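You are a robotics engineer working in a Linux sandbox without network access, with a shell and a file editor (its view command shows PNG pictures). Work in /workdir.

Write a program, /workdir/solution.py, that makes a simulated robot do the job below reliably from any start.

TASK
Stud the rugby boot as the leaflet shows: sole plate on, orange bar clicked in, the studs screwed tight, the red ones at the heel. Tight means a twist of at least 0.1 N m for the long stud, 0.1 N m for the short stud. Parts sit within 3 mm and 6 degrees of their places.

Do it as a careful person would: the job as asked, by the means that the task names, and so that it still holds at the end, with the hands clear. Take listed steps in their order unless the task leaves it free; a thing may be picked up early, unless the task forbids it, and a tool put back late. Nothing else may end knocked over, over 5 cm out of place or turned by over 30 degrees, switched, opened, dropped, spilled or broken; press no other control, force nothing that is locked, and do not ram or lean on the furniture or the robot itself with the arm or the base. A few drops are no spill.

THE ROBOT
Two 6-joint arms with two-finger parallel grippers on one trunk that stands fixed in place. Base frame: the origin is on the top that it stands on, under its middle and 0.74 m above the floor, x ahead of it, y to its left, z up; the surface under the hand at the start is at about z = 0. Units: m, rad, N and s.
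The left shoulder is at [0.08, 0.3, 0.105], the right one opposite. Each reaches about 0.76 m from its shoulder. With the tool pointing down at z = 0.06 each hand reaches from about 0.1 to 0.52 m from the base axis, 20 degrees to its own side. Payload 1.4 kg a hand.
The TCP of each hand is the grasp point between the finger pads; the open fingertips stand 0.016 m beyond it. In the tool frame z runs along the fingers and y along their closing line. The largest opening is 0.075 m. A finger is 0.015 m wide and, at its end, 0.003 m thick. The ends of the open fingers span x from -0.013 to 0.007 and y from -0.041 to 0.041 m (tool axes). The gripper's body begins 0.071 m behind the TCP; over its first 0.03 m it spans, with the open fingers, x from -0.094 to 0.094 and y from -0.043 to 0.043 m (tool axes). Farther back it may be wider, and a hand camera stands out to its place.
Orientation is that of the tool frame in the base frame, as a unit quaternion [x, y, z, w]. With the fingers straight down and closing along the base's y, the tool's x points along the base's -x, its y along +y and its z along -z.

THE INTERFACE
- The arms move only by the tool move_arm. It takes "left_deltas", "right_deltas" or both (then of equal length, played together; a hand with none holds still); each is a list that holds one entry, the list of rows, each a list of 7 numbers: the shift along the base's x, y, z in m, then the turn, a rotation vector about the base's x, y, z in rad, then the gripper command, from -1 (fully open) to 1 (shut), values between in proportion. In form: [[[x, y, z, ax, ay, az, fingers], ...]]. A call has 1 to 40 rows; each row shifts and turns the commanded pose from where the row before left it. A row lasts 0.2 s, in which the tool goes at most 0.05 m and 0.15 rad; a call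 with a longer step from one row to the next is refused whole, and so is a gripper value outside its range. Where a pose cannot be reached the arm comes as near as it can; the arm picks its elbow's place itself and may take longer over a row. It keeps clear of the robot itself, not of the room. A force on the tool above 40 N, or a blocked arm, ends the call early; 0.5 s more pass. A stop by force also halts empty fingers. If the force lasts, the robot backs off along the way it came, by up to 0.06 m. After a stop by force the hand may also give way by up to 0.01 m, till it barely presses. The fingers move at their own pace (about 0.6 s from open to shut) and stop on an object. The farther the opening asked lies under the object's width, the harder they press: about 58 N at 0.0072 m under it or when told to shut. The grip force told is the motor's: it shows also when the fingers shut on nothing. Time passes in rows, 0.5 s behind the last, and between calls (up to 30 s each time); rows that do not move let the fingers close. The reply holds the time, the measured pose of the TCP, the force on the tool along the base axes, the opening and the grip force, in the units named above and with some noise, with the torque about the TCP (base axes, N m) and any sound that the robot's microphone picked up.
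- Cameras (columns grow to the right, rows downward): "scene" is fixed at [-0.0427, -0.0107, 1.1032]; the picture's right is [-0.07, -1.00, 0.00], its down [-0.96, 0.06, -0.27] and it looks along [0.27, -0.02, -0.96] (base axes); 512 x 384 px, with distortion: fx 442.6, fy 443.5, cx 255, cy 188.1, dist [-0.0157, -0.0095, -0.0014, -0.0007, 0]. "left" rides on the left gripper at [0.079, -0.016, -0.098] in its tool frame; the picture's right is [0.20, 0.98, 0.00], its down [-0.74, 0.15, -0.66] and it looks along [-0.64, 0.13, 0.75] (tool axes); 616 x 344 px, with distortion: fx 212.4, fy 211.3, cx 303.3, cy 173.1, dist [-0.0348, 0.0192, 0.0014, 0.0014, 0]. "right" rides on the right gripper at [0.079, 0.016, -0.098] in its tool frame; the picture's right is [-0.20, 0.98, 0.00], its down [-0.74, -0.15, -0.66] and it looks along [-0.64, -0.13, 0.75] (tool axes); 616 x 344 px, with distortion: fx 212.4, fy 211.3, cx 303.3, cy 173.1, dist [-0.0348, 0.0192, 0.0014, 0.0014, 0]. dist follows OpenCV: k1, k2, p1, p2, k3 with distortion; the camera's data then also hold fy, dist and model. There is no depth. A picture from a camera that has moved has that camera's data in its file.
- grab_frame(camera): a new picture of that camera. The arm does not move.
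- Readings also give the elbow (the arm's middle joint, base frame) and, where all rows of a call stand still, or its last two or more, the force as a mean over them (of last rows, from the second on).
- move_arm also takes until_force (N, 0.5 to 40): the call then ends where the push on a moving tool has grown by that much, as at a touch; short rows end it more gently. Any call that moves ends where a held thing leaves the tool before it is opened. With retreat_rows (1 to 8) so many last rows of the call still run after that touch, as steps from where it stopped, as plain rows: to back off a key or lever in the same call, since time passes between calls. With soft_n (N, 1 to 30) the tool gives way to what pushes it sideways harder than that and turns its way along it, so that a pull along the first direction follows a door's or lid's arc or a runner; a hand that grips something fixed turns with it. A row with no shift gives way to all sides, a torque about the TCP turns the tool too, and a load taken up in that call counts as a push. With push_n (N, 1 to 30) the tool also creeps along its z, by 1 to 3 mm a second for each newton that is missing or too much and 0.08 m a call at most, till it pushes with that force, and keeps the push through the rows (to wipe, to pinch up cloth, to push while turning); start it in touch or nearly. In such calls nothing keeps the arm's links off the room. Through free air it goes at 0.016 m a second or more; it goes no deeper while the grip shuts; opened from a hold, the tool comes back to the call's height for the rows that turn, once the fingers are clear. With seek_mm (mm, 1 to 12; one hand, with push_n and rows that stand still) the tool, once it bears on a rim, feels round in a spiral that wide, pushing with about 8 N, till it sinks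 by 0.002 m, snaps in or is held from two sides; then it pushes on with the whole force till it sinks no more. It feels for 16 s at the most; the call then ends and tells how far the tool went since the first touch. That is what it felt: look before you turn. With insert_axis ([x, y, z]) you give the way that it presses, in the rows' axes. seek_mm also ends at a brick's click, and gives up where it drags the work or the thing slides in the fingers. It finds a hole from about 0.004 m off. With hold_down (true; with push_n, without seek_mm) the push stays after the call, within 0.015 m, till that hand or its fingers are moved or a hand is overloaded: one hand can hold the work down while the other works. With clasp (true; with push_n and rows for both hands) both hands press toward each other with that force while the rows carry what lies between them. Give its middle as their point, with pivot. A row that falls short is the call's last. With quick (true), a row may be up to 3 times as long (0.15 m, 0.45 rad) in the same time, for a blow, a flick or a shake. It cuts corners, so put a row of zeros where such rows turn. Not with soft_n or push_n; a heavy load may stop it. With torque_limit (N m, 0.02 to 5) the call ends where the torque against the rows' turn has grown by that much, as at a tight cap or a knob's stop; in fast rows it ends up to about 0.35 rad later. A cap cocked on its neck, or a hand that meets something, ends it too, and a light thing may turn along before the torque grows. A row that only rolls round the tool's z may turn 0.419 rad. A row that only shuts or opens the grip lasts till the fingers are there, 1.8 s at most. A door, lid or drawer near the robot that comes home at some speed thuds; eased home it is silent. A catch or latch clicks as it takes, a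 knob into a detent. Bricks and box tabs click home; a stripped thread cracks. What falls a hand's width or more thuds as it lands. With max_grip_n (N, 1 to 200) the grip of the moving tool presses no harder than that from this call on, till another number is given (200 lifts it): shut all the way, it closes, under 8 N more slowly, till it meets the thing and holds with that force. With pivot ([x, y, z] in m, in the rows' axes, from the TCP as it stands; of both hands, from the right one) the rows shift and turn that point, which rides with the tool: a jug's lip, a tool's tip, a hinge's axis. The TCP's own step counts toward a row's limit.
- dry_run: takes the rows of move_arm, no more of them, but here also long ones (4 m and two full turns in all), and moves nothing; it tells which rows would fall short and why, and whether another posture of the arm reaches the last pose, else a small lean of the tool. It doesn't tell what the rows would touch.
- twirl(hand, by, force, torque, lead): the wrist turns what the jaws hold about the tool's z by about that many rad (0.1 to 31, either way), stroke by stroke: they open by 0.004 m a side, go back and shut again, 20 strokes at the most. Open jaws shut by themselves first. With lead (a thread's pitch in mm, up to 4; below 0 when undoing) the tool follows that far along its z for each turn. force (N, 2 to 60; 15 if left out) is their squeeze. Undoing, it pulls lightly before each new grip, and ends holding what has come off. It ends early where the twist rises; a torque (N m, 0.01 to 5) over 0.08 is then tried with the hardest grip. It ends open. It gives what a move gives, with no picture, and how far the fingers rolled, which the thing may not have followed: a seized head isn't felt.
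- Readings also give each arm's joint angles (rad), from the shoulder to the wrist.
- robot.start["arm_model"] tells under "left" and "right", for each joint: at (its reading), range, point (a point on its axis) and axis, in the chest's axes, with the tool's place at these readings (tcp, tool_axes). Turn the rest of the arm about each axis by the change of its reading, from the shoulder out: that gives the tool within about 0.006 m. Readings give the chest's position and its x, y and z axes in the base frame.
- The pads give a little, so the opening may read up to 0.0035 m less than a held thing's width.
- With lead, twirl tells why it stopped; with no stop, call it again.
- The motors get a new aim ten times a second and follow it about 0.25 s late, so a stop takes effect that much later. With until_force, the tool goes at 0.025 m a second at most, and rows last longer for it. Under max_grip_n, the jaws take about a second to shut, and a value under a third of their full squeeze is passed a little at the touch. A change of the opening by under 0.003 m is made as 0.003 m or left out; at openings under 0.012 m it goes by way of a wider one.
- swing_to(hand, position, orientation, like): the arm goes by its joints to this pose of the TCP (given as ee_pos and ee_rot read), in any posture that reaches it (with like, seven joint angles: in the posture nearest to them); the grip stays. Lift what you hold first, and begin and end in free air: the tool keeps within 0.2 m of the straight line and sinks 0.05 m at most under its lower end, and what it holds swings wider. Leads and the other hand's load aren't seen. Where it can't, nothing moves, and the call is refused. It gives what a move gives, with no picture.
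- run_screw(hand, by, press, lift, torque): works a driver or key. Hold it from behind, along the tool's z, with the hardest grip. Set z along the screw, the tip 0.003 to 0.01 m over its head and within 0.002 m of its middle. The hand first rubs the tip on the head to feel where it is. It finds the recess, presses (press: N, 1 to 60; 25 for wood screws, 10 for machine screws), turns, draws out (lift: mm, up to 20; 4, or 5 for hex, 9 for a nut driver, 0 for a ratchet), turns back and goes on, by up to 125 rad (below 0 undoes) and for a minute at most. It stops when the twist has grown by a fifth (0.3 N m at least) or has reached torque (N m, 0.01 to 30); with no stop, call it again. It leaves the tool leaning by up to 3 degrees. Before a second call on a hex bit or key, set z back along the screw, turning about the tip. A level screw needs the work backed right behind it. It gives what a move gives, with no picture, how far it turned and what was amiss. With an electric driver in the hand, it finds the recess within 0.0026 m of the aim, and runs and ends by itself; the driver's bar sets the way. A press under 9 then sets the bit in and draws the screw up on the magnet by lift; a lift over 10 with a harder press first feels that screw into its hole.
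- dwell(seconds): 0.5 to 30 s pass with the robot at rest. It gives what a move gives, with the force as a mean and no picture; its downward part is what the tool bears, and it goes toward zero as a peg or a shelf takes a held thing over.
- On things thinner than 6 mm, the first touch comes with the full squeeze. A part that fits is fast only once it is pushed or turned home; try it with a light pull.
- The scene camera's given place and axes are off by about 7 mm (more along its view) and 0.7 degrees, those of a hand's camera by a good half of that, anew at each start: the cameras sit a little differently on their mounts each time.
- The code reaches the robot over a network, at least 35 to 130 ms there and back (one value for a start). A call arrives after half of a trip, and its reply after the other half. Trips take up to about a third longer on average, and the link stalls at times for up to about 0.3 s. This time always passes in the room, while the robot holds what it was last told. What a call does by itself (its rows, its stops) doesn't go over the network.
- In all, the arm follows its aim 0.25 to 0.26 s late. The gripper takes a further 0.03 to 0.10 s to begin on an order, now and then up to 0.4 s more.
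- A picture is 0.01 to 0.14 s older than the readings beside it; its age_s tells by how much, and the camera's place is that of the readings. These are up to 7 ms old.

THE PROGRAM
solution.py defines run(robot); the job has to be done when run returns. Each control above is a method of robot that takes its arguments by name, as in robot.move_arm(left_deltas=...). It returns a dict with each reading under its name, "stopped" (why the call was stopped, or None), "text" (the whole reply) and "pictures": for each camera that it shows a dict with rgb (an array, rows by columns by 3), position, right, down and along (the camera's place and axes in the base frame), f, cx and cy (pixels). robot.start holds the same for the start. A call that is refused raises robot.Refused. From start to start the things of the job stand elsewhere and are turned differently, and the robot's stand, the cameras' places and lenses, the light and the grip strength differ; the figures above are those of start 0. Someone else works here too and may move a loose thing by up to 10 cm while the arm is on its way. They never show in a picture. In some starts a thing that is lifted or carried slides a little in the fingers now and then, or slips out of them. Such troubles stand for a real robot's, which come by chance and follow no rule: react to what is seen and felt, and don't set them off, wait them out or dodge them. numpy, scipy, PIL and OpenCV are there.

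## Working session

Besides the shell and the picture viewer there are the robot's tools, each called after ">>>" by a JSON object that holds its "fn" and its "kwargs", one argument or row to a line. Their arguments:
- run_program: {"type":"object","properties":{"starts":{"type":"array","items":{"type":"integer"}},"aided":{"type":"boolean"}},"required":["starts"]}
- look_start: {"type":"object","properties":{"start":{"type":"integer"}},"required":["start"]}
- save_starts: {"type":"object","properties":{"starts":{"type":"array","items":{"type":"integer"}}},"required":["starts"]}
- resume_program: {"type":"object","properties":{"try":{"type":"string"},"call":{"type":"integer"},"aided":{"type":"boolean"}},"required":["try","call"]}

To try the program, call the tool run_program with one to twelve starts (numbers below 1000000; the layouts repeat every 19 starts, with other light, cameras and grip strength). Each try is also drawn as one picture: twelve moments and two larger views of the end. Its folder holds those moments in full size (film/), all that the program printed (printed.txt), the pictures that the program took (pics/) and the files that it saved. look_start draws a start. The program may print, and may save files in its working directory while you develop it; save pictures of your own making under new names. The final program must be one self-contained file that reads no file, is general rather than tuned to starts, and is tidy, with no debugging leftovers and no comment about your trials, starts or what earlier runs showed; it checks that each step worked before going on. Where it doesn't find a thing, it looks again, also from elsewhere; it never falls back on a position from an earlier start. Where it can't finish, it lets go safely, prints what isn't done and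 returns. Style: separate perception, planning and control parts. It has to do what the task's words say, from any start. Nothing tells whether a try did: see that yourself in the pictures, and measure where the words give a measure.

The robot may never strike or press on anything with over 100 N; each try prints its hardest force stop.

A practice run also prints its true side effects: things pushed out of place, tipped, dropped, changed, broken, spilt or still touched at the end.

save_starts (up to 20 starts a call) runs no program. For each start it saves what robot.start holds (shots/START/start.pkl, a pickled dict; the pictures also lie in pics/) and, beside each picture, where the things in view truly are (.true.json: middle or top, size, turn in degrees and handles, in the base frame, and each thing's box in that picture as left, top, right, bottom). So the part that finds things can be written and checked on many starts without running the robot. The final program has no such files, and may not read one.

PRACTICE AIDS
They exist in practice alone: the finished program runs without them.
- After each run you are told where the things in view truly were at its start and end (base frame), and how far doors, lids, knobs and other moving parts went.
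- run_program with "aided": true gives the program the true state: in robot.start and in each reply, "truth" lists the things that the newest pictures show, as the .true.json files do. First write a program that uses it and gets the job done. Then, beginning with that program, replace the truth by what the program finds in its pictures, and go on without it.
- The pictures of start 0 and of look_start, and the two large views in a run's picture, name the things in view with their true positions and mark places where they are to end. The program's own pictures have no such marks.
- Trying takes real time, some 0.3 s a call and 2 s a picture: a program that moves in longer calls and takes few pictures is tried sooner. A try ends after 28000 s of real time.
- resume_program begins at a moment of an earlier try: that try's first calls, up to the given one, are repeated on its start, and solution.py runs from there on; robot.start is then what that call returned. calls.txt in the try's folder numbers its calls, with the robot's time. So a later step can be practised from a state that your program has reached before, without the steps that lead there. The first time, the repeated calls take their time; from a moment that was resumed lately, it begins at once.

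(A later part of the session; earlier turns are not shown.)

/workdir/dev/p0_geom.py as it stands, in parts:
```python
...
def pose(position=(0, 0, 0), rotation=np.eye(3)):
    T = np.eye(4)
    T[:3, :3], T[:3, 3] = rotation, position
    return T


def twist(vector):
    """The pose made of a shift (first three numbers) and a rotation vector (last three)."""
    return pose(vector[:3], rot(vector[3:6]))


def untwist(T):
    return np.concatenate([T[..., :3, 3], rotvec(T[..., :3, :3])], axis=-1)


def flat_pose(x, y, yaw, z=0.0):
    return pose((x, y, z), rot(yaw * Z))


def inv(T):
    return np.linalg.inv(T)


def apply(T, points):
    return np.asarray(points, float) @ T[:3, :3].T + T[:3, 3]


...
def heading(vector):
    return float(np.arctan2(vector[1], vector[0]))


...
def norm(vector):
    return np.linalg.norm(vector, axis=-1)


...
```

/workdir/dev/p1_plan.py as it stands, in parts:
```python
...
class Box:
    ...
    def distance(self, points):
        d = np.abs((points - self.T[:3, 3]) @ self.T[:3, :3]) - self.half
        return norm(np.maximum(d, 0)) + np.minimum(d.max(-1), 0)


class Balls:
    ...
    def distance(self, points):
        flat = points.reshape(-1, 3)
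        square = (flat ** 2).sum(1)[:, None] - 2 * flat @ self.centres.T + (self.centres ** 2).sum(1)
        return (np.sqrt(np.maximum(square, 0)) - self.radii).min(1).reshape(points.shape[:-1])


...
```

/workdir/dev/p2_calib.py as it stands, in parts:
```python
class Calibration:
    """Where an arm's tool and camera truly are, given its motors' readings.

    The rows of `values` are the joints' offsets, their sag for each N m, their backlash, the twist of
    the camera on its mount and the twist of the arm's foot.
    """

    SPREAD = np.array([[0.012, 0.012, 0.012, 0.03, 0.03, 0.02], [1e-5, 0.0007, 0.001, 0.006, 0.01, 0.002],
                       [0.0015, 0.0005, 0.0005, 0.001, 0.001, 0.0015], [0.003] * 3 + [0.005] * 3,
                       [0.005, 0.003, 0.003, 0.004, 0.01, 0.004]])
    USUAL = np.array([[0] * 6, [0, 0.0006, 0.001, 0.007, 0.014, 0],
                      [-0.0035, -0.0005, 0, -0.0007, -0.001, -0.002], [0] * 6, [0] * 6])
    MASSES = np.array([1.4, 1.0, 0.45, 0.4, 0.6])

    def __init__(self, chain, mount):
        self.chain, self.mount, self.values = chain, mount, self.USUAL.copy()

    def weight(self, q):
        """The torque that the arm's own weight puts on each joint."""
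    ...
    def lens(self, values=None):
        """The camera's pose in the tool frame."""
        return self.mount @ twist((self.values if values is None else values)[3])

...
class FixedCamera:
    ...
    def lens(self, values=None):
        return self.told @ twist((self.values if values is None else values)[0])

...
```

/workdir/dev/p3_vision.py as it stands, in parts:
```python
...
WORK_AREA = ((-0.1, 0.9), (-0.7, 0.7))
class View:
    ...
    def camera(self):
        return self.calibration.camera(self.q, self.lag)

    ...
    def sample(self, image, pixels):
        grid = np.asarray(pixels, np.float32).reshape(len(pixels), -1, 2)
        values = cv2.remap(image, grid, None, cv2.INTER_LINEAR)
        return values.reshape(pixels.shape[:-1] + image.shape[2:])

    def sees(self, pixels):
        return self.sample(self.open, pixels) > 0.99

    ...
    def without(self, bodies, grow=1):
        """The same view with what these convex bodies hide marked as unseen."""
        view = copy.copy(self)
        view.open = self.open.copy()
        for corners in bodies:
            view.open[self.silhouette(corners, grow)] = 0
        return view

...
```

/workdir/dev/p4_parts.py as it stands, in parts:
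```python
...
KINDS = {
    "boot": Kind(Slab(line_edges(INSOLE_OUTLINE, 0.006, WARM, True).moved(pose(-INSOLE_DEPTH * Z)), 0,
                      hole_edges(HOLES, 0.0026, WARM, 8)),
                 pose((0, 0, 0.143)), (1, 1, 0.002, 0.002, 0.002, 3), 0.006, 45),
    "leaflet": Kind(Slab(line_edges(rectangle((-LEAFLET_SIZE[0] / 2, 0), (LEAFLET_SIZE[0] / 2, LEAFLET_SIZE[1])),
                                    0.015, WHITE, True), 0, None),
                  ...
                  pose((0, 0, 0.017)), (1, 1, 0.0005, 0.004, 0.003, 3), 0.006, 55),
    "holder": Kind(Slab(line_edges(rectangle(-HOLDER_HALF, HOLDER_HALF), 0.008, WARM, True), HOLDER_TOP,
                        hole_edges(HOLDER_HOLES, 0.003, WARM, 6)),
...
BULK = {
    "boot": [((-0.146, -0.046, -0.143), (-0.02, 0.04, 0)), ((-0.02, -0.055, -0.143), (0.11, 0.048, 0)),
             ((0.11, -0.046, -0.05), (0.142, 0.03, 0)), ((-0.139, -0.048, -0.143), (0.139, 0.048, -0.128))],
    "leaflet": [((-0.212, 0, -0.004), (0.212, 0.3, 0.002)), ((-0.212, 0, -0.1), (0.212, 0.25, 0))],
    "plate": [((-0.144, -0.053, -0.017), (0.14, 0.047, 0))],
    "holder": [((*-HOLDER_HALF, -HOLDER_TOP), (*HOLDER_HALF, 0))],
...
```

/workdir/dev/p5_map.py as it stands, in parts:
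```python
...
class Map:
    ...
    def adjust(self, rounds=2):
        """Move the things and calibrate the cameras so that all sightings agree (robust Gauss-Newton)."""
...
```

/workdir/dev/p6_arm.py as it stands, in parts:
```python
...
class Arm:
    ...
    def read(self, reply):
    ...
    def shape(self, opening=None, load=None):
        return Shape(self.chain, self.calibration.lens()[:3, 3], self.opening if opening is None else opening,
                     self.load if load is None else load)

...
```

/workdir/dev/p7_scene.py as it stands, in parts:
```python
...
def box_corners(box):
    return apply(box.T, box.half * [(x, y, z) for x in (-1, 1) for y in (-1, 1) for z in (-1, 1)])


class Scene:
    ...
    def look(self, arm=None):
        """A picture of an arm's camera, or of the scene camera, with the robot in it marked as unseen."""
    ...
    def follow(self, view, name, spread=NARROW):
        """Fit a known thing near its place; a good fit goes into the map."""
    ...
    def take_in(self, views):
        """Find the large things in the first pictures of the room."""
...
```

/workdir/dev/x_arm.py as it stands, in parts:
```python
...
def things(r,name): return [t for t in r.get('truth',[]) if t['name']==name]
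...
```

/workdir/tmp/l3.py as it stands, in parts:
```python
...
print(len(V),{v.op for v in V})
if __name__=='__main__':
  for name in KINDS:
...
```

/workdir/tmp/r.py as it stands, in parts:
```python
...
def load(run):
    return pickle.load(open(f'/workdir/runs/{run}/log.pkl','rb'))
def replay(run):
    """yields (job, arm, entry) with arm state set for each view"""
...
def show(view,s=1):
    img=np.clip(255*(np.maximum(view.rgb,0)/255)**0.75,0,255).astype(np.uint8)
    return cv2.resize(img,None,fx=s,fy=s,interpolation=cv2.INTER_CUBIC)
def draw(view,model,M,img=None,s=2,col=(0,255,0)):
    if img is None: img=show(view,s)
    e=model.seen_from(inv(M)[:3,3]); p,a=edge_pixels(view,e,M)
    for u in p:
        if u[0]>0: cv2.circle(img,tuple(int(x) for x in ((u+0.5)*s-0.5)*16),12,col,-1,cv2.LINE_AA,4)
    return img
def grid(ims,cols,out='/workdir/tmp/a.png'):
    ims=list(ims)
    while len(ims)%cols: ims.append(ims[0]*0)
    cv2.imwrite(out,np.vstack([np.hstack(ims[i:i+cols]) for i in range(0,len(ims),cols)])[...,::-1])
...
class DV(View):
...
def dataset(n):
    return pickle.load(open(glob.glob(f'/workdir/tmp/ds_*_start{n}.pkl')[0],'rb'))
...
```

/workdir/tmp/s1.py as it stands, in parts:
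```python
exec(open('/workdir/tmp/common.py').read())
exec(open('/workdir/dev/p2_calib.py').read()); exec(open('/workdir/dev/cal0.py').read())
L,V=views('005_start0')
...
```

View /workdir/tmp/a.png

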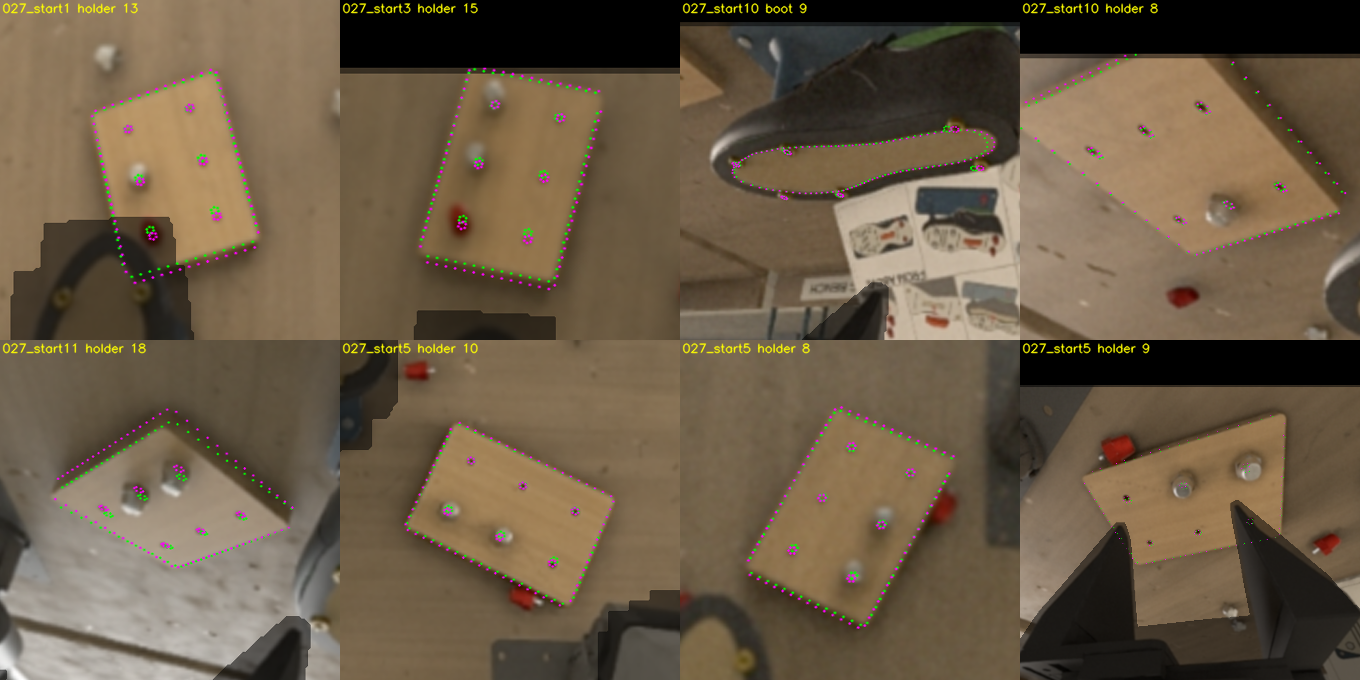

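```bash
cd /workdir; sed -i 's/0.008, WARM, True), HOLDER_TOP,/0.008, WARM, True), 0,/' dev/p4_parts.py; python tmp/t13.py 027_start{1,3,10,11,5} 2>&1 | cut -c1-150 | tail -8
(python tmp/t9.py 026_start0 026_start7 027_start{1,2,3,4,5} > tmp/o1.txt &  python tmp/t9.py 027_start{6,8,9,10,11,12,13}; wait) | cut -c1-40; cat tmp/o1.txt | cut -c1-40
```

```text
027_start3 boot  7.5 72 0.82 [ -0.9   0.4   6.4 -13.2 -17.    4. ] [ 0.6  0.2  1.3 18.1 12.4  2.2]
027_start10 holder scene 6.4 78 0.75 [-37.4  15.  -15.4   1.6  39.2  19.4] [9.  4.7 5.7 9.  6.  8.2]
027_start11 holder  7.2 79 0.76 [ -2.8   1.6   2.1 -60.4 -24.2   2.8] [ 0.2  0.3  1.2 14.5 15.2  4. ]
027_start6 31 rms 1.9 max 3.5 scene [[ -
027_start8 31 rms 2.5 max 9.3 scene [[ -
027_start9 24 rms 2.0 max 4.9 scene [[0.
027_start10 26 rms 2.0 max 6.4 scene [[ 
027_start11 22 rms 2.3 max 7.1 scene [[ 
027_start12 25 rms 1.7 max 4.2 scene [[-
027_start13 29 rms 1.4 max 2.6 scene [[-
026_start0 37 rms 1.5 max 2.9 scene [[0.
026_start7 29 rms 2.2 max 8.7 scene [[0.
027_start1 27 rms 1.8 max 3.6 scene [[ 0
027_start2 29 rms 1.8 max 3.4 scene [[ 2
027_start3 30 rms 2.5 max 7.5 scene [[-1
027_start4 30 rms 1.6 max 3.4 scene [[-2
027_start5 29 rms 2.0 max 4.9 scene [[ 0
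```

```bash
cd /workdir; cat > dev/p4b_spots.py <<'EOF'


def tints(rgb, seen):
    """How red, how grey and how orange each cell of a plan view is against the table round it."""
    r, g, b = np.moveaxis(np.log(rgb + 6), -1, 0)
    shades = np.dstack([r - g, g - b, g / 2])
    shades -= np.median(shades[seen], axis=0)
    coded = np.clip(128 + 150 * shades * seen[..., None], 0, 255).astype(np.uint8)
    ruddy, yellow, bright = np.moveaxis(shades - (cv2.medianBlur(coded, 25) - 128.0) / 150, -1, 0)

    def ramp(value, low, high):
        return np.clip((value - low) / (high - low), 0, 1)

    strong, orange = ramp(ruddy, 0.25, 0.5), ramp(yellow - 0.15 * ruddy, 0, 0.12)
    return np.dstack([strong * (1 - orange), ramp(-ruddy - yellow, 0.04, 0.25) * ramp(bright, -0.2, 0), strong * orange])


def find_spots(views, ground, cell=0.0025):
    """Places of coloured specks on the table, the clearest first: {kind: [(strength, point)]}, and the plan of
    how well each place was seen. `ground(points)` gives the height at which a small thing would lie there."""
    xs, ys = (np.arange(low, high, cell) for low, high in WORK_AREA)
    points = np.stack(np.meshgrid(xs, ys, [0.0], indexing="ij"), axis=-1)[:, :, 0]
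    points[..., 2] = ground(points)
    evidence, sight = np.zeros(points.shape), np.zeros(points.shape[:2])
    for view in views:
        pixels, way = view.pixels(points), view.camera[:3, 3] - points
        sharpness = np.minimum((view.focal[0] * cell / norm(way)) ** 2 * (way[..., 2] / norm(way)) ** 2, 4)
        seen = view.sees(pixels) & (sharpness > 0.2)
        if seen.sum() > 1000:
            evidence += (seen * sharpness)[..., None] * tints(view.sample(view.rgb, pixels), seen)
            sight += seen * sharpness
    evidence /= sight[..., None] + 0.3
    spots = {}
    for k, (kind, size) in enumerate((("long", 2), ("short", 2), ("bar", 4))):
        near, far = (cv2.GaussianBlur(evidence[..., k], (0, 0), sigma) for sigma in (size, 4 * size))
        peaks = np.argwhere((near == cv2.dilate(near, np.ones((4 * size + 1,) * 2))) & (near - 2 * far > 0.02))
        spots[kind] = sorted((((near - 2 * far)[i, j], points[i, j]) for i, j in peaks), key=lambda spot: -spot[0])
    return spots, points, sight, evidence
EOF
sed -i 's#dev/p4_parts.py#dev/p4_parts.py dev/p4b_spots.py#' parts.txt
cat > tmp/t14.py <<'EOF'
exec(open('/workdir/tmp/r.py').read())
NAME={'long':'long stud','short':'short stud','bar':'torsion bar'}
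def hidden(v,things):
    boxes=[Box(things[n],lo,hi) for n in('boot','leaflet','plate') for lo,hi in BULK[n]]+[Box(pose(),(-0.06,-0.055,0),(0.055,0.055,0.04)),Box(pose(),(-0.04,-0.025,0),(0.025,0.025,0.3))]+[Box(pose((0.06,s*0.3,0)),(-0.05,-0.11,0),(0.05,0.11,0.02)) for s in(-1,1)]
    return v.without([apply(inv(v.camera),box_corners(b)) for b in boxes],2)
ims=[]
for n in map(int,sys.argv[1:]):
    d=dataset(n); th=d['things0']; V=[hidden(DV(x,True),th) for x in d['views'] if x['tag']=='survey']
    H=Box(th['holder'],*BULK['holder'][0]); t0=time.time()
    spots,P,sight,ev=find_spots(V,lambda p:0.012+0.015*(H.distance(p+(0,0,0.005))<0))
    tr={}
    for x in d['views']:
        if x['tag']=='survey':
            for t in x['truth']: tr[(t['name'],round(t['centre'][0],2),round(t['centre'][1],2))]=t
    line=f'{n:2d} '
    for k in spots:
        T=np.array([t['centre'][:2] for t in tr.values() if t['name']==NAME[k]]); line+=f' |{k}({len(T)}): '
        for s,p in spots[k][:len(T)+2]:
            e=norm(T-p[:2]).min(); line+=f'{s*100:.0f}'+(f'/{e*1000:.0f} ' if e<0.025 else f'x{p[:2].round(2)} ' if s>0.06 else 'x ')
    print(line)
    im=np.clip(ev*400,0,255); im[...,1]+=0; im=np.maximum(im,(sight<0.5)[...,None]*50).astype(np.uint8)[::-1,::-1].copy(); ims.append(im[60:-20,40:-40])
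print(time.time()-t0); grid(ims[:6],3)
EOF
python tmp/t14.py 0 1 2 5 9 11 3 4 6 7 8 10 12 13
```

```text
 0  |long(2): 55/8 41/11 10x[0.26 0.13] 2x  |short(4): 53/8 53/8 49/10 49/8 37x[-0.05  0.07] 36x[-0.05 -0.07]  |bar(1): 40/12 7x[ 0.29 -0.33] 
 1  |long(2): 45/5 43/7 5x 3x  |short(4): 54/6 53/6 52/7 47/1 32x[-0.04  0.07] 31x[-0.04 -0.07]  |bar(1): 40/15 6x[ 0.36 -0.2 ] 
 2  |long(2): 53/9 53/2 15x[0.5  0.14] 4x  |short(4): 54/3 51/7 49/5 31/5 27x[0.8  0.35] 23x[0.13 0.36]  |bar(1): 38/16 
 5  |long(2): 54/7 52/7 5x 2x  |short(4): 54/4 52/1 51/5 50/1 29x[0.75 0.7 ] 28x[ 0.79 -0.5 ]  |bar(1): 37/4 6x 
 9  |long(2): 49/18 45/16 20x[0.3  0.24] 7x[0.3 0.2]  |short(4): 51/19 50/16 49/15 46/16 36x[-0.1   0.03] 29x[-0.06  0.07]  |bar(1): 30/17 
11  |long(2): 53/4 52/4 16x[0.31 0.25]  |short(4): 51/4 50/4 49/3 47/2 32x[-0.04  0.07] 27x[-0.05 -0.35]  |bar(1): 38/11 
 3  |long(2): 48/8 47/7 7x[0.25 0.27] 3x  |short(4): 52/6 52/10 50/6 47/9 36x[-0.05  0.07] 33x[-0.05 -0.07]  |bar(1): 38/10 7x[ 0.4  -0.22] 
 4  |long(2): 47/5 38/3 5x 5x  |short(4): 52/2 51/5 50/4 48/5 37x[-0.04  0.07] 36x[0.67 0.15]  |bar(1): 38/2 6x 2x 
 6  |long(2): 52/5 40/6 9x[0.27 0.19] 4x  |short(4): 54/7 53/7 52/12 51/6 30x[-0.05  0.07] 29x[-0.05 -0.07]  |bar(1): 40/12 7x[ 0.34 -0.23] 
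 7  |long(2): 52/7 48/9 18x[0.4  0.37]  |short(4): 54/12 51/12 51/9 50/4 30x[ 0.56 -0.34] 28x[ 0.35 -0.55]  |bar(1): 40/17 3x 2x 
 8  |long(2): 49/3 24/14 13x[0.23 0.04] 7x[ 0.21 -0.  ]  |short(4): 55/2 55/1 53/4 50/7 34x[0.57 0.65] 31x[0.37 0.63]  |bar(1): 39/3 
10  |long(2): 53/7 51/12 16x[0.2  0.19]  |short(4): 53/8 52/4 48/5 48/6 32x[-0.04  0.07] 31x[0.69 0.19]  |bar(1): 37/3 
12  |long(2): 53/4 53/7 8x[0.27 0.01] 4x  |short(4): 53/5 53/4 52/4 49/4 33x[-0.05  0.07] 31x[-0.05 -0.07]  |bar(1): 45/2 
13  |long(2): 55/4 50/2 7x[0.4  0.23] 4x  |short(4): 55/4 54/3 53/5 50/1 38x[0.63 0.1 ] 36x[-0.05  0.07]  |bar(1): 39/4 2x 
0.37822747230529785
```

View /workdir/tmp/a.png

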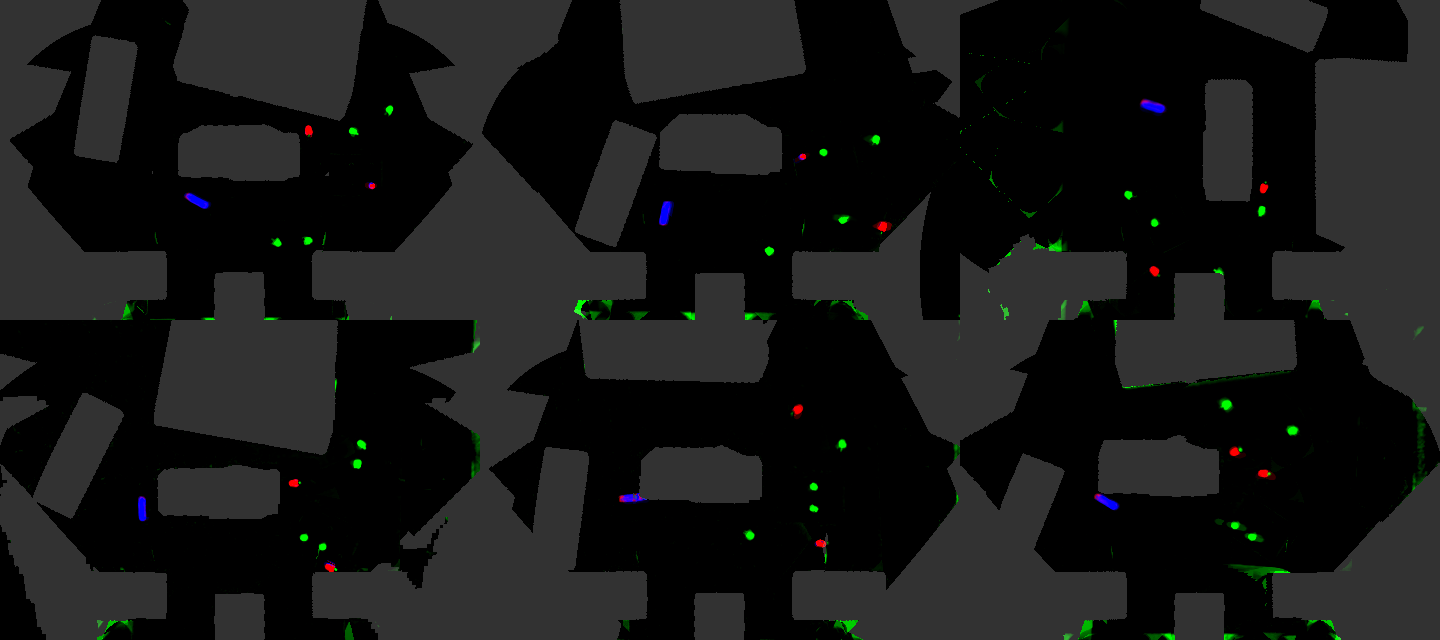

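```bash
cd /workdir; cat > tmp/t15.py <<'EOF'
exec(open('/workdir/tmp/r.py').read())
A=[]
for n in (0,1,2,3,4,5,6,7,8,9,10,11,12,13):
    d=dataset(n); tr={t['name']:t for x in d['views'] for t in x['truth']}
    e=[(apply(d['things'][k],c)-tr[tn]['centre'])[:2]*1000 for k,tn,c in(('plate','sole plate',(-0.0017,-0.003,-0.002)),('holder','stud holder',(0,0,-0.007)))]
    print(n,np.round(e).ravel(),'foot',(d['values'][0][4]*1000).round(0),(d['values'][1][4]*1000).round(0),'off',(d['values'][0][0]*1000).round(0),(d['values'][1][0]*1000).round(0))
    A+=d['values']
A=np.array(A)*1000; print(A.mean(0).round(1)); print(A.std(0).round(1))
d=dataset(9); v=DV(d['views'][0]); img=show(v,2); img[cv2.resize(v.open,None,fx=2,fy=2)<.5]//=2
for k,T in d['things'].items(): draw(v,KINDS[k].model,inv(v.camera)@T,img,2)
grid([img],1)
EOF
python tmp/t15.py
```

```text
0 [-11.   0. -11.   0.] foot [  1.   1.  -3.   1. -21.   1.] [-1. -1. -3. -2. -7. -1.] off [  9.   6.   7.  28. -37.   9.] [-6. -6.  1. 32. 26.  2.]
1 [ 8. -4.  1. -3.] foot [-7. -3. -1.  1. -5. -0.] [  7.   1.  -3.  -3. -13.   1.] off [-12.  -2.  -2. -63.   1. -49.] [ -7.   6.   1.  15. -27.  10.]
2 [-10.  -4.  -6.  -2.] foot [ -1.  -1.  -3.   1. -10.  -0.] [ -1.  -0.  -2.   0. -19.  -1.] off [-4. -3.  1. 11. -4. 33.] [-6.  4. 10. 12.  8. -1.]
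3 [-15.   1.  -8.   4.] foot [ 0.  0. -5.  6. -8.  0.] [ -1.  -2.  -2.  -3. -20.  -1.] off [-0. -1.  6. 46. 36. 62.] [-2. 10.  6.  6. 47. -1.]
4 [ 2. -1.  1. -0.] foot [  0.  -6.  -2.   0. -19.  -1.] [ 1.  5. -2. -1. -7.  1.] off [  -0.    6.    5.  -22.    4. -116.] [  4.  -3.   3.  -6. -27.  72.]
5 [-5. -1. -3.  1.] foot [ 1.  1. -1.  4. -6. -0.] [ -4.  -1.  -3.  -3. -11.  -1.] off [-0. -9. 15. -5. -9. 11.] [  3.   0.   1. -15.   2.  -8.]
6 [-1. -6. -7. -3.] foot [ -5.  -1.  -3.   4. -11.  -1.] [ 4.  0. -2. -3. -7.  0.] off [-14.   1.  -2. -25.  13.  17.] [ -3.   2.   4.  39. -18.  34.]
7 [-10.   2.  -8.   1.] foot [  5.   0.  -4.   3. -12.   0.] [ -5.  -0.  -2.  -0. -13.  -0.] off [  8.  -0.   7.  44. -16.  -9.] [  8.   5.  -5.   9.  -3. -32.]
8 [-1.  2. -1.  4.] foot [ -2.   1.  -1.  -0. -10.   1.] [  0.  -2.  -5.  -6. -15.  -2.] off [  4.   4.   2. -18. -12. -43.] [-15.   4.  -2.  -6.  57. -64.]
9 [-17.  -4. -18.  -3.] foot [ -0.  -1.  -1.  -9. -13.   0.] [  0.   1.  -3.  -4. -11.  -0.] off [  2.   5.   7.  56. -13.  50.] [ -1.  10.   6.  60.   3. 117.]
10 [-1.  3.  4.  3.] foot [  3.  -2.  -3.  -1. -15.  -1.] [ -3.   2.  -2.   1. -13.   1.] off [ -2.   3.   0.   5.  25. -34.] [ 13.   3.  -4. -33. -27. -46.]
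11 [-2. -2. -1.  0.] foot [ 5. -3. -2. -0. -6. -1.] [-6.  2. -3. -3. -8.  0.] off [  3.  -5.   7.  22.   1. -14.] [  9.  -7.  -5. -24. -13.  33.]
12 [ 2. -3. -1. -0.] foot [-4. -1. -1.  0. -9. -1.] [  4.   1.  -2.   1. -12.   1.] off [-10.   4.   3. -30.  17.  45.] [ -2.   3.   7.   9. -16. -30.]
13 [-2. -2. -2. -1.] foot [-4. -2. -2.  1. -6.  0.] [  4.   1.  -2.  -1. -17.   0.] off [ -2.   0.  -3. -11.   1.  -4.] [-7.  9.  3. 14. 11. 51.]
[[ -1.1   1.7   2.8   5.4   1.    3.4]
 [  0.    0.5   0.9   4.3  22.7   0. ]
 [ -3.   -0.5   0.   -0.6  -0.3  -1.1]
 [ -0.2  -0.2   0.3  -1.9   0.5  -1. ]
 [ -0.3  -0.3  -2.3  -0.6 -11.6  -0.1]]
[[ 7.   4.8  4.8 28.8 22.1 46.6]
 [ 0.   0.3  0.2  3.3  4.5  0. ]
 [ 0.6  0.2  0.3  0.4  0.4  0.5]
 [ 2.7  2.   4.2  3.5  4.1  7.1]
 [ 3.6  2.   1.1  3.   4.5  0.7]]
```

View /workdir/tmp/a.png

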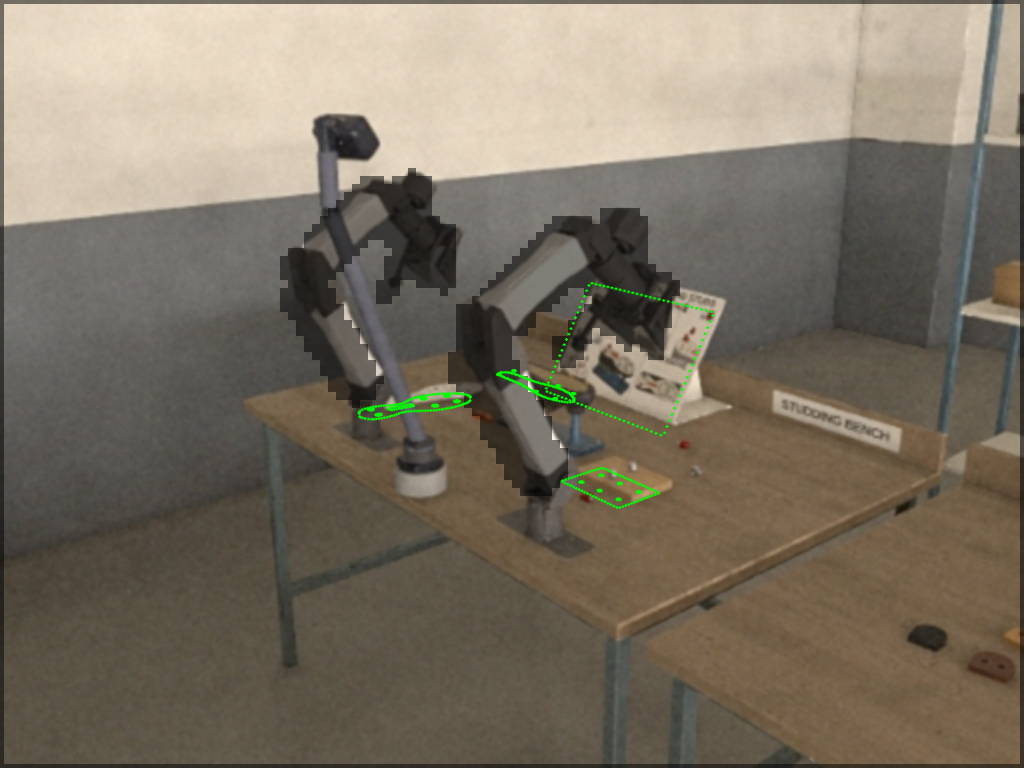

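```bash
cd /workdir; python - <<'EOF'
s=open('dev/p2_calib.py').read()
s=s.replace("[0.012, 0.012, 0.012, 0.03, 0.03, 0.02]","[0.01, 0.008, 0.008, 0.03, 0.03, 0.05]").replace("0.007, 0.014, 0]","0.005, 0.022, 0]")
open('dev/p2_calib.py','w').write(s)
EOF
cat > tmp/g1.py <<'EOF'
exec(open('/workdir/tmp/r.py').read())
for run in sys.argv[1:]:
    V=[]; done=False; tr={}
    for job,arm,e in replay(run):
        tr.update({t['name']:t for t in e['truth']})
        if e['tag']=='survey': V.append(job.scene.look(arm)); continue
        if not done: job.scene.take_in(V); done=True
        v=job.scene.look(arm)
        if any([job.scene.follow(v,n) for n in ('boot','plate','holder') if n in job.scene.things]): job.scene.map.adjust()
    out=[]
    for a in job.arms:
        S=[dict(q=s.q,lag=s.lag,back=s.back,whiten=s.whiten,name=s.thing and s.thing.name) for s in job.scene.map.sightings if s.calibration is a.calibration and (s.thing is None or s.thing.name!='leaflet') and s.misfit<6]
        out.append(dict(hand=a.hand,S=S,values=a.calibration.values))
    pickle.dump(dict(arms=out,things={n:t.T for n,t in job.scene.things.items()},truth=tr),open(f'tmp/sg_{run}.pkl','wb'))
EOF
(python tmp/g1.py 026_start0 026_start7 027_start{1,2,3,4,5} &  python tmp/g1.py 027_start{6,8,9,10,11,12,13}; wait)
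cat > tmp/g2.py <<'EOF'
exec(open('/workdir/tmp/r.py').read())
from scipy.optimize import least_squares
from scipy.sparse import lil_matrix
job,_,_=next(replay('027_start1')); CAL={a.hand:a.calibration for a in job.arms}
R=[pickle.load(open(f,'rb')) for f in sorted(glob.glob('tmp/sg_*.pkl'))]
NM=['boot','plate','holder']
for r in R:
    for a in r['arms']:
        a.update({k:np.array([s[k] for s in a['S']]) for k in('q','lag','back','whiten')}); a['idx']=np.array([3 if s['name'] is None else NM.index(s['name']) for s in a['S']])
SH=dict(sag=([0,.5,.9,4.3,22,0],[.01,1,1,10,20,3]),lash=([-3,-.5,0,-.6,-.3,-1.1],[3]*6),off=([0]*6,[.01,10,10,20,.01,.01]),foot=([0]*6,[5,.01,5,.01,10,.01]),scale=([0]*3,[10]*3),height=([143,17,15],[2,1,1]),links=([0]*5,[3]*5),mass=([1400,1000,450,400,600],[500,400,200,200,1]),pc=([-1.7,-3],[1,1]),finger=([0]*6,[2,1,2,10,10,10]))
def solve(fix=(),armfoot=1e-3,armsag=0.01):
    mu=np.concatenate([SH[k][0] for k in SH])*1e-3; sd=np.concatenate([np.array(SH[k][1])*(1e-3 if k in fix else 1) for k in SH])*1e-3
    ends=np.cumsum([len(SH[k][0]) for k in SH]); ns=ends[-1]
    asd=np.array([[8,6,6,30,30,50],armsag*np.array([0.01,.3,.3,3,5,.1]),[.7]*6,[3,3,4,5,5,7],armfoot*np.array([3,3,2,4,4,4])]).ravel()*1e-3
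    tsd=np.array([[1e3,1e3,.3,1,1,1e3],[1e3,1e3,.2,1,1,1e3],[1e3,1e3,.1,.5,.5,1e3]]).ravel()*1e-3
    per=78
    def parts(x):
        sh=dict(zip(SH,np.split(mu+sd*x[:ns],ends[:-1]))); return sh,x[ns:].reshape(len(R),per)
    def res(x,detail=False):
        sh,X=parts(x); out=[x[:ns]]; det=[]
        for r,xr in zip(R,X):
            out.append(xr); T=[]
            for k,n in enumerate(NM):
                T0=r['things'][n]; T.append(flat_pose(T0[0,3],T0[1,3],heading(T0[:,0]),sh['height'][k])@twist((xr[60:]*tsd)[6*k:6*k+6]))
            out.append((apply(T[1],(*sh['pc'],0))-r['truth']['sole plate']['centre'])[:2]/0.0004); out.append((T[2][:2,3]-r['truth']['stud holder']['centre'][:2])/0.0004)
            T=np.array(T+[twist(sh['finger'])])
            for j,a in enumerate(r['arms']):
                c=copy.copy(CAL[a['hand']]); c.chain=copy.copy(c.chain); ch=c.chain; c.MASSES=sh['mass']
                ch.upper+=sh['links'][0]; ch.fore+=sh['links'][1]; ch.neck+=sh['links'][2]; ch.tcp=ch.tcp+(sh['links'][3],0,sh['links'][4])
                v=(xr[30*j:30*j+30]*asd).reshape(5,6)+np.array([sh['off'],sh['sag'],sh['lash'],np.zeros(6),sh['foot']])
                cam=np.where((a['idx']<3)[:,None,None],c.camera(a['q'],a['lag'],v),c.lens(v)); back=a['back'].copy(); back[:,:3,3]*=1+np.r_[sh['scale'],0][a['idx']][:,None]
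                m=(a['whiten']@untwist(back@inv(cam)@T[a['idx']])[...,None])[...,0]; out.append((m/(1+(m*m).sum(1,keepdims=True)/40)**.25).ravel()); det.append((v,m))
        return (sh,det) if detail else np.concatenate(out)
    n=ns+per*len(R); x0=np.zeros(n); m=len(res(x0)); S=lil_matrix((m,n)); S[:,:ns]=1; row=ns
    for k,r in enumerate(R):
        c=per+4+6*sum(len(a['q']) for a in r['arms']); S[row:row+c,ns+k*per:ns+(k+1)*per]=1; row+=c
    from scipy.optimize._numdiff import approx_derivative
    x=x0
    for it in range(5):
        f=res(x); J=approx_derivative(res,x,method='2-point',abs_step=1e-5,sparsity=S,f0=f).toarray(); H=J.T@J; x=x-np.linalg.solve(H,J.T@f)
    sh,det=res(x,True); f=res(x); e=np.sqrt(np.diag(np.linalg.inv(H)))[:ns]*sd
    print('fix',fix,armfoot,armsag,'cost',(f@f).round(0),'evidence',(f@f+np.linalg.slogdet(H)[1]).round(0),'misfit rms',np.sqrt(np.mean(np.concatenate([(m*m).sum(1) for v,m in det]))).round(2))
    return sh,det,dict(zip(SH,np.split(e,ends[:-1])))
if __name__=='__main__':
    for kw in eval(sys.argv[1]):
        sh,det,e=solve(**kw)
        for k in sh:
            if k not in kw.get('fix',()): print('  ',k,(sh[k]*1000).round(1),(e[k]*1000).round(1))
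        print('   sd',(np.array([v for v,m in det]).std(0)*1000).round(1).tolist())
EOF
export OMP_NUM_THREADS=1; (python tmp/g2.py "[dict()]" > tmp/o1.txt & python tmp/g2.py "[dict(armfoot=1,armsag=1)]"; wait); cat tmp/o1.txt
```

```text
fix () 1 1 cost 76030.0 evidence 80067.0 misfit rms 36.34
   sag [ 0.   0.5  1.1  8.9 18.5  0.1] [0.  0.2 0.6 1.5 2.7 3. ]
   lash [-3.1 -0.7 -0.3 -0.6 -0.4 -1.1] [0.3 0.4 0.3 0.2 0.2 0.3]
   off [-0.   5.2  5.4 -0.8  0.   0. ] [0.  2.3 5.  6.1 0.  0. ]
   foot [  3.8  -0.   -1.2  -0.  -18.5  -0. ] [0.7 0.  1.1 0.  1.2 0. ]
   scale [4.5 3.9 2.6] [1.2 1.2 1.1]
   height [142.5  17.2  15. ] [0.7 0.7 0.7]
   links [-0.3 -0.7  0.9 -0.7 -0.6] [0.5 0.4 1.2 0.6 0.7]
   mass [1516.1 1136.1  535.1  469.6  600. ] [497.6 393.9 197.4 197.2   1. ]
   pc [-3.1 -2.9] [0.5 0.6]
   finger [ 0.   0.5 -0.5  0.2 -6.4  2.3] [0.6 0.1 0.6 0.7 0.8 1.7]
   sd [[8.4, 4.1, 3.8, 46.8, 30.9, 75.8], [0.0, 0.1, 0.1, 1.6, 2.8, 0.0], [0.4, 0.3, 0.3, 0.2, 0.3, 0.2], [5.0, 3.6, 6.4, 4.5, 3.1, 8.3], [6.7, 3.3, 1.5, 2.7, 3.5, 2.7]]
fix () 0.001 0.01 cost 60029.0 evidence 63871.0 misfit rms 30.63
   sag [ 0.   0.6  1.8  9.6 19.9 -0. ] [0.  0.2 0.6 1.4 2.1 3. ]
   lash [-3.4 -1.   0.3 -0.8 -0.5 -1. ] [0.2 0.3 0.3 0.2 0.2 0.2]
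   off [ -0.    6.5 -10.2  11.4   0.    0. ] [0.  2.  4.2 5.9 0.  0. ]
   foot [  5.3   0.    0.4  -0.  -18.   -0. ] [0.2 0.  0.9 0.  0.6 0. ]
   scale [3.7 3.  1.1] [0.6 0.7 0.6]
   height [142.5  17.1  15. ] [0.7 0.7 0.7]
   links [ 0.2 -1.5  5.3 -0.4 -0.2] [0.3 0.3 1.1 0.6 0.7]
   mass [1426.5  971.   456.8  422.2  600. ] [498.3 397.5 198.8 199.    1. ]
   pc [-2.3 -2.4] [0.3 0.3]
   finger [-0.1  0.6 -0.4  1.3 -7.3  3.6] [0.6 0.1 0.6 0.7 0.8 1.7]
   sd [[15.8, 13.4, 11.5, 34.4, 28.1, 60.0], [0.0, 0.0, 0.0, 0.0, 0.0, 0.0], [1.0, 0.5, 0.9, 0.5, 0.6, 0.3], [5.2, 3.4, 5.9, 4.6, 4.1, 8.1], [0.0, 0.0, 0.0, 0.0, 0.0, 0.0]]
```

```bash
cd /workdir; cat > tmp/g3.py <<'EOF'
__name__='x'; exec(open('/workdir/tmp/g2.py').read())
for f,r in zip(sorted(glob.glob('tmp/sg_*.pkl')),R):
    for a in r['arms']:
        for s in a['S']:
            if s['name']:
                T=CAL[a['hand']].camera(s['q'],s['lag'],a['values'])@inv(s['back']); d=untwist(inv(r['things'][s['name']])@T); m=norm(s['whiten']@d)
                if m>7: print(f,a['hand'],s['name'],T[:3,3],d.round(3))
EOF
python tmp/g3.py | head -20
```

```text
(no output)
```

```bash
cd /workdir; sed -i 's#(m/(1+(m\*m).sum(1,keepdims=True)/40)\*\*.25).ravel()#m.ravel()#; s/for it in range(5)/for it in range(4)/' tmp/g2.py; export OMP_NUM_THREADS=1; (python tmp/g2.py "[dict(),dict(fix=('foot',))]" > tmp/o1.txt & python tmp/g2.py "[dict(armfoot=1,armsag=1)]"; wait); cat tmp/o1.txt
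```

```text
fix () 1 1 cost 2386.0 evidence 7198.0 misfit rms 1.91
   sag [ 0.   0.4  0.9  5.7 20.7  0.1] [0.  0.1 0.4 1.2 2.  3. ]
   lash [-3.3 -0.8  0.2 -0.4 -0.3 -0.7] [0.2 0.3 0.2 0.2 0.2 0.2]
   off [-0.   5.   1.1  1.9  0.   0. ] [0.  1.8 4.  5.8 0.  0. ]
   foot [  4.9   0.   -1.6  -0.  -16.2  -0. ] [0.7 0.  0.9 0.  1.  0. ]
   scale [2.6 2.1 1. ] [1. 1. 1.]
   height [142.3  16.9  15.3] [0.7 0.7 0.7]
   links [-0.5 -0.9  1.  -0.8 -0.5] [0.4 0.3 0.9 0.6 0.7]
   mass [1595.5 1263.6  699.5  605.6  600. ] [496.2 389.5 195.2 195.3   1. ]
   pc [-2.7 -1.9] [0.5 0.6]
   finger [ 0.1  0.2 -0.3  0.1 -5.1  0.3] [0.6 0.1 0.6 0.4 0.4 1.2]
   sd [[6.4, 3.8, 2.6, 30.2, 22.2, 47.4], [0.0, 0.1, 0.1, 1.5, 2.8, 0.0], [0.4, 0.4, 0.3, 0.3, 0.4, 0.3], [2.8, 2.0, 4.2, 3.6, 3.5, 7.0], [6.5, 2.4, 1.1, 2.4, 3.2, 2.8]]
fix () 0.001 0.01 cost 6878.0 evidence 11299.0 misfit rms 3.1
   sag [ 0.   0.6  1.2  8.3 20.8 -0.1] [0.  0.1 0.4 1.3 1.5 3. ]
   lash [-3.4 -0.6  1.  -0.5 -0.2 -0.7] [0.2 0.3 0.2 0.2 0.2 0.2]
   off [-0.   5.4 -5.1  7.8  0.   0. ] [0.  1.7 3.4 5.7 0.  0. ]
   foot [  6.6   0.   -0.7  -0.  -17.   -0. ] [0.2 0.  0.8 0.  0.5 0. ]
   scale [3.1 2.  0.1] [0.5 0.5 0.5]
   height [142.2  16.8  15.4] [0.7 0.7 0.7]
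   links [-0.4 -1.3  3.6 -0.5 -0.5] [0.2 0.2 0.8 0.6 0.7]
   mass [1451.5  966.3  487.1  456.   600. ] [498.4 392.1 194.2 196.1   1. ]
   pc [-2.9 -1.5] [0.2 0.2]
   finger [ 0.   0.3 -0.4  0.7 -6.2 -0.1] [0.6 0.1 0.6 0.4 0.4 1.2]
   sd [[14.0, 11.8, 9.9, 26.9, 22.3, 43.5], [0.0, 0.0, 0.0, 0.0, 0.0, 0.0], [1.0, 0.6, 1.0, 0.5, 0.5, 0.4], [2.9, 2.0, 4.2, 3.9, 4.5, 7.0], [0.0, 0.0, 0.0, 0.0, 0.0, 0.0]]
fix ('foot',) 0.001 0.01 cost 8681.0 evidence 13089.0 misfit rms 3.47
   sag [ 0.   0.5  2.9  6.1  4.8 -0.3] [0.  0.1 0.5 0.9 1.5 3. ]
   lash [-2.2 -1.  -0.5 -0.4 -0.8 -1.3] [0.2 0.3 0.2 0.2 0.2 0.2]
   off [ -0.    2.5 -21.8   8.5   0.    0. ] [0.  1.6 3.4 5.7 0.  0. ]
   scale [9.6 7.6 6.6] [0.4 0.5 0.4]
   height [142.6  17.   15.5] [0.4 0.4 0.4]
   links [ 0.8  0.4  2.   0.7 -0.9] [0.2 0.2 0.7 0.6 0.7]
   mass [1427.   712.2  604.8  536.8  600. ] [498.9 373.8 190.2 192.9   1. ]
   pc [-0.3 -4.4] [0.2 0.2]
   finger [-0.   0.2 -0.5  0.1 -6.6 -0.1] [0.6 0.1 0.6 0.4 0.4 1.2]
   sd [[13.6, 12.9, 12.2, 27.7, 22.6, 43.9], [0.0, 0.0, 0.0, 0.0, 0.0, 0.0], [1.2, 0.8, 1.1, 0.6, 0.4, 0.4], [2.9, 2.0, 4.2, 3.7, 5.9, 7.5], [0.0, 0.0, 0.0, 0.0, 0.0, 0.0]]
```

```bash
cd /workdir; cat > tmp/g4.py <<'EOF'
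__name__='x'; s=open('/workdir/tmp/g2.py').read()
s=s.replace("armfoot*np.array([3,3,2,4,4,4])]","armfoot*np.array([7,4,3,5,6,5]),armlink*np.array([2,2,2,2,2,.001])]").replace("armsag=0.01)","armsag=0.01,armlink=0.001)").replace("per=78","per=90").replace("xr[60:]","xr[72:]")
s=s.replace("""                ch.upper+=sh['links'][0]; ch.fore+=sh['links'][1]; ch.neck+=sh['links'][2]; ch.tcp=ch.tcp+(sh['links'][3],0,sh['links'][4])
                v=(xr[30*j:30*j+30]*asd).reshape(5,6)+np.array([sh['off'],sh['sag'],sh['lash'],np.zeros(6),sh['foot']])""","""                v=(xr[36*j:36*j+36]*asd).reshape(6,6)+np.array([sh['off'],sh['sag'],sh['lash'],np.zeros(6),sh['foot'],np.r_[sh['links'],0]]); l=v[5]
                ch.upper+=l[0]; ch.fore+=l[1]; ch.neck+=l[2]; ch.tcp=ch.tcp+(l[3],0,l[4])""")
exec(s)
for kw in eval(sys.argv[1]):
    sh,det,e=solve(**kw); V=np.array([v for v,m in det])*1000
    for k in sh:
        if k not in kw.get('fix',()): print('  ',k,(sh[k]*1000).round(1))
    print('   sd',V.std(0).round(1).tolist())
    if kw.get('armlink',0)<.5: print(np.c_[V[::2,4],V[1::2,4]].round(0))
EOF
export OMP_NUM_THREADS=1; (python tmp/g4.py "[dict(armfoot=1,armsag=1,fix=('mass','links','finger'))]" > tmp/o1.txt & python tmp/g4.py "[dict(armfoot=1,armsag=1,armlink=1,fix=('mass','links','finger'))]"; wait); cat tmp/o1.txt; python - <<'EOF'
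import json,glob
for t in json.load(open(glob.glob('/workdir/shots/0/pics/*scene.true.json')[0])): print(t['name'],t['size'])
EOF
```

```text
fix ('mass', 'links', 'finger') 1 1 cost 2310.0 evidence 7411.0 misfit rms 1.94
   sag [ 0.   0.7  0.6  6.  25.   0.2]
   lash [-3.4 -0.8  0.2 -0.5 -0.2 -0.8]
   off [-0.   5.2  6.   1.   0.   0. ]
   foot [  4.1   0.   -1.7  -0.  -16.9  -0. ]
   scale [4.9 4.4 2.8]
   height [142.7  16.8  15.3]
   pc [-2.8 -3.2]
   sd [[4.8, 3.4, 1.9, 31.4, 22.0, 47.6], [0.0, 0.1, 0.0, 1.2, 2.4, 0.0], [0.3, 0.3, 0.3, 0.2, 0.3, 0.3], [2.8, 2.0, 4.3, 3.5, 3.6, 6.7], [7.5, 2.5, 1.5, 2.6, 3.9, 1.9], [0.9, 0.8, 0.5, 0.3, 0.7, 0.0]]
fix ('mass', 'links', 'finger') 1 1 cost 2457.0 evidence 7312.0 misfit rms 2.01
   sag [ 0.   0.7  0.3  7.  27.4 -0. ]
   lash [-3.3 -0.9  0.2 -0.6 -0.1 -0.7]
   off [-0.   7.   4.5  1.3  0.   0. ]
   foot [  3.5   0.   -0.8  -0.  -16.4  -0. ]
   scale [7.8 6.9 5.1]
   height [142.8  16.7  15.4]
   pc [-2.7 -4.6]
   sd [[5.0, 3.9, 3.1, 31.1, 22.2, 47.7], [0.0, 0.1, 0.1, 1.6, 2.9, 0.0], [0.3, 0.4, 0.3, 0.3, 0.3, 0.3], [2.8, 2.0, 4.2, 3.5, 3.7, 6.9], [7.6, 2.5, 1.3, 2.7, 3.9, 2.0], [0.0, 0.0, 0.0, 0.0, 0.0, 0.0]]
[[ 12.   3.  -3.   0. -25.   2.  10.  -2.  -2.   0. -12.  -1.]
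 [ 14.   1.  -3.   1. -15.   0.   3.  -1.  -0.   1. -19.   0.]
 [-14.   0.   2.  -2. -12.   1.   6.   2.  -1.   0. -18.   2.]
 [  2.  -1.  -1.  -2. -21.  -2.  -7.  -1.   1.   4. -19.   1.]
 [  8.   1.  -1.  -3. -14.  -2.  -7.   6.  -2.   1. -15.  -2.]
 [ -5.   2.   1.  -0. -16.  -1.   5.   0.   1.   6. -18.   2.]
 [ -3.   2.  -0.  -0. -11.   1.   6.   1.  -1.   0. -21.  -1.]
 [  5.   1.  -1.  -2. -14.  -1.   6.  -1.  -1.   1. -22.  -1.]
 [ 13.   3.  -3.   3. -17.  -5.   7.  -2.  -1.  -3. -22.  -4.]
 [ -1.  -4.  -0.  -0. -22.   0.  -0.   4.   1.   2. -14.   2.]
 [  5.   3.  -0.   2. -11.  -1.  -1.  -1.  -1.  -1. -14.  -1.]
 [ -4.   3.  -0.   0. -17.  -1.  10.   1.  -1.  -2. -12.   3.]
 [ -1.   0.  -0.  -1. -14.   1.   2.  -6.  -3.  -4. -24.  -5.]
 [ 17.   4.   0.  -9. -14.  -0.  18.   4.  -3.  -2. -13.   2.]]Traceback (most recent call last):
  File "<stdin>", line 2, in <module>
TypeError: string indices must be integers, not 'str'
```

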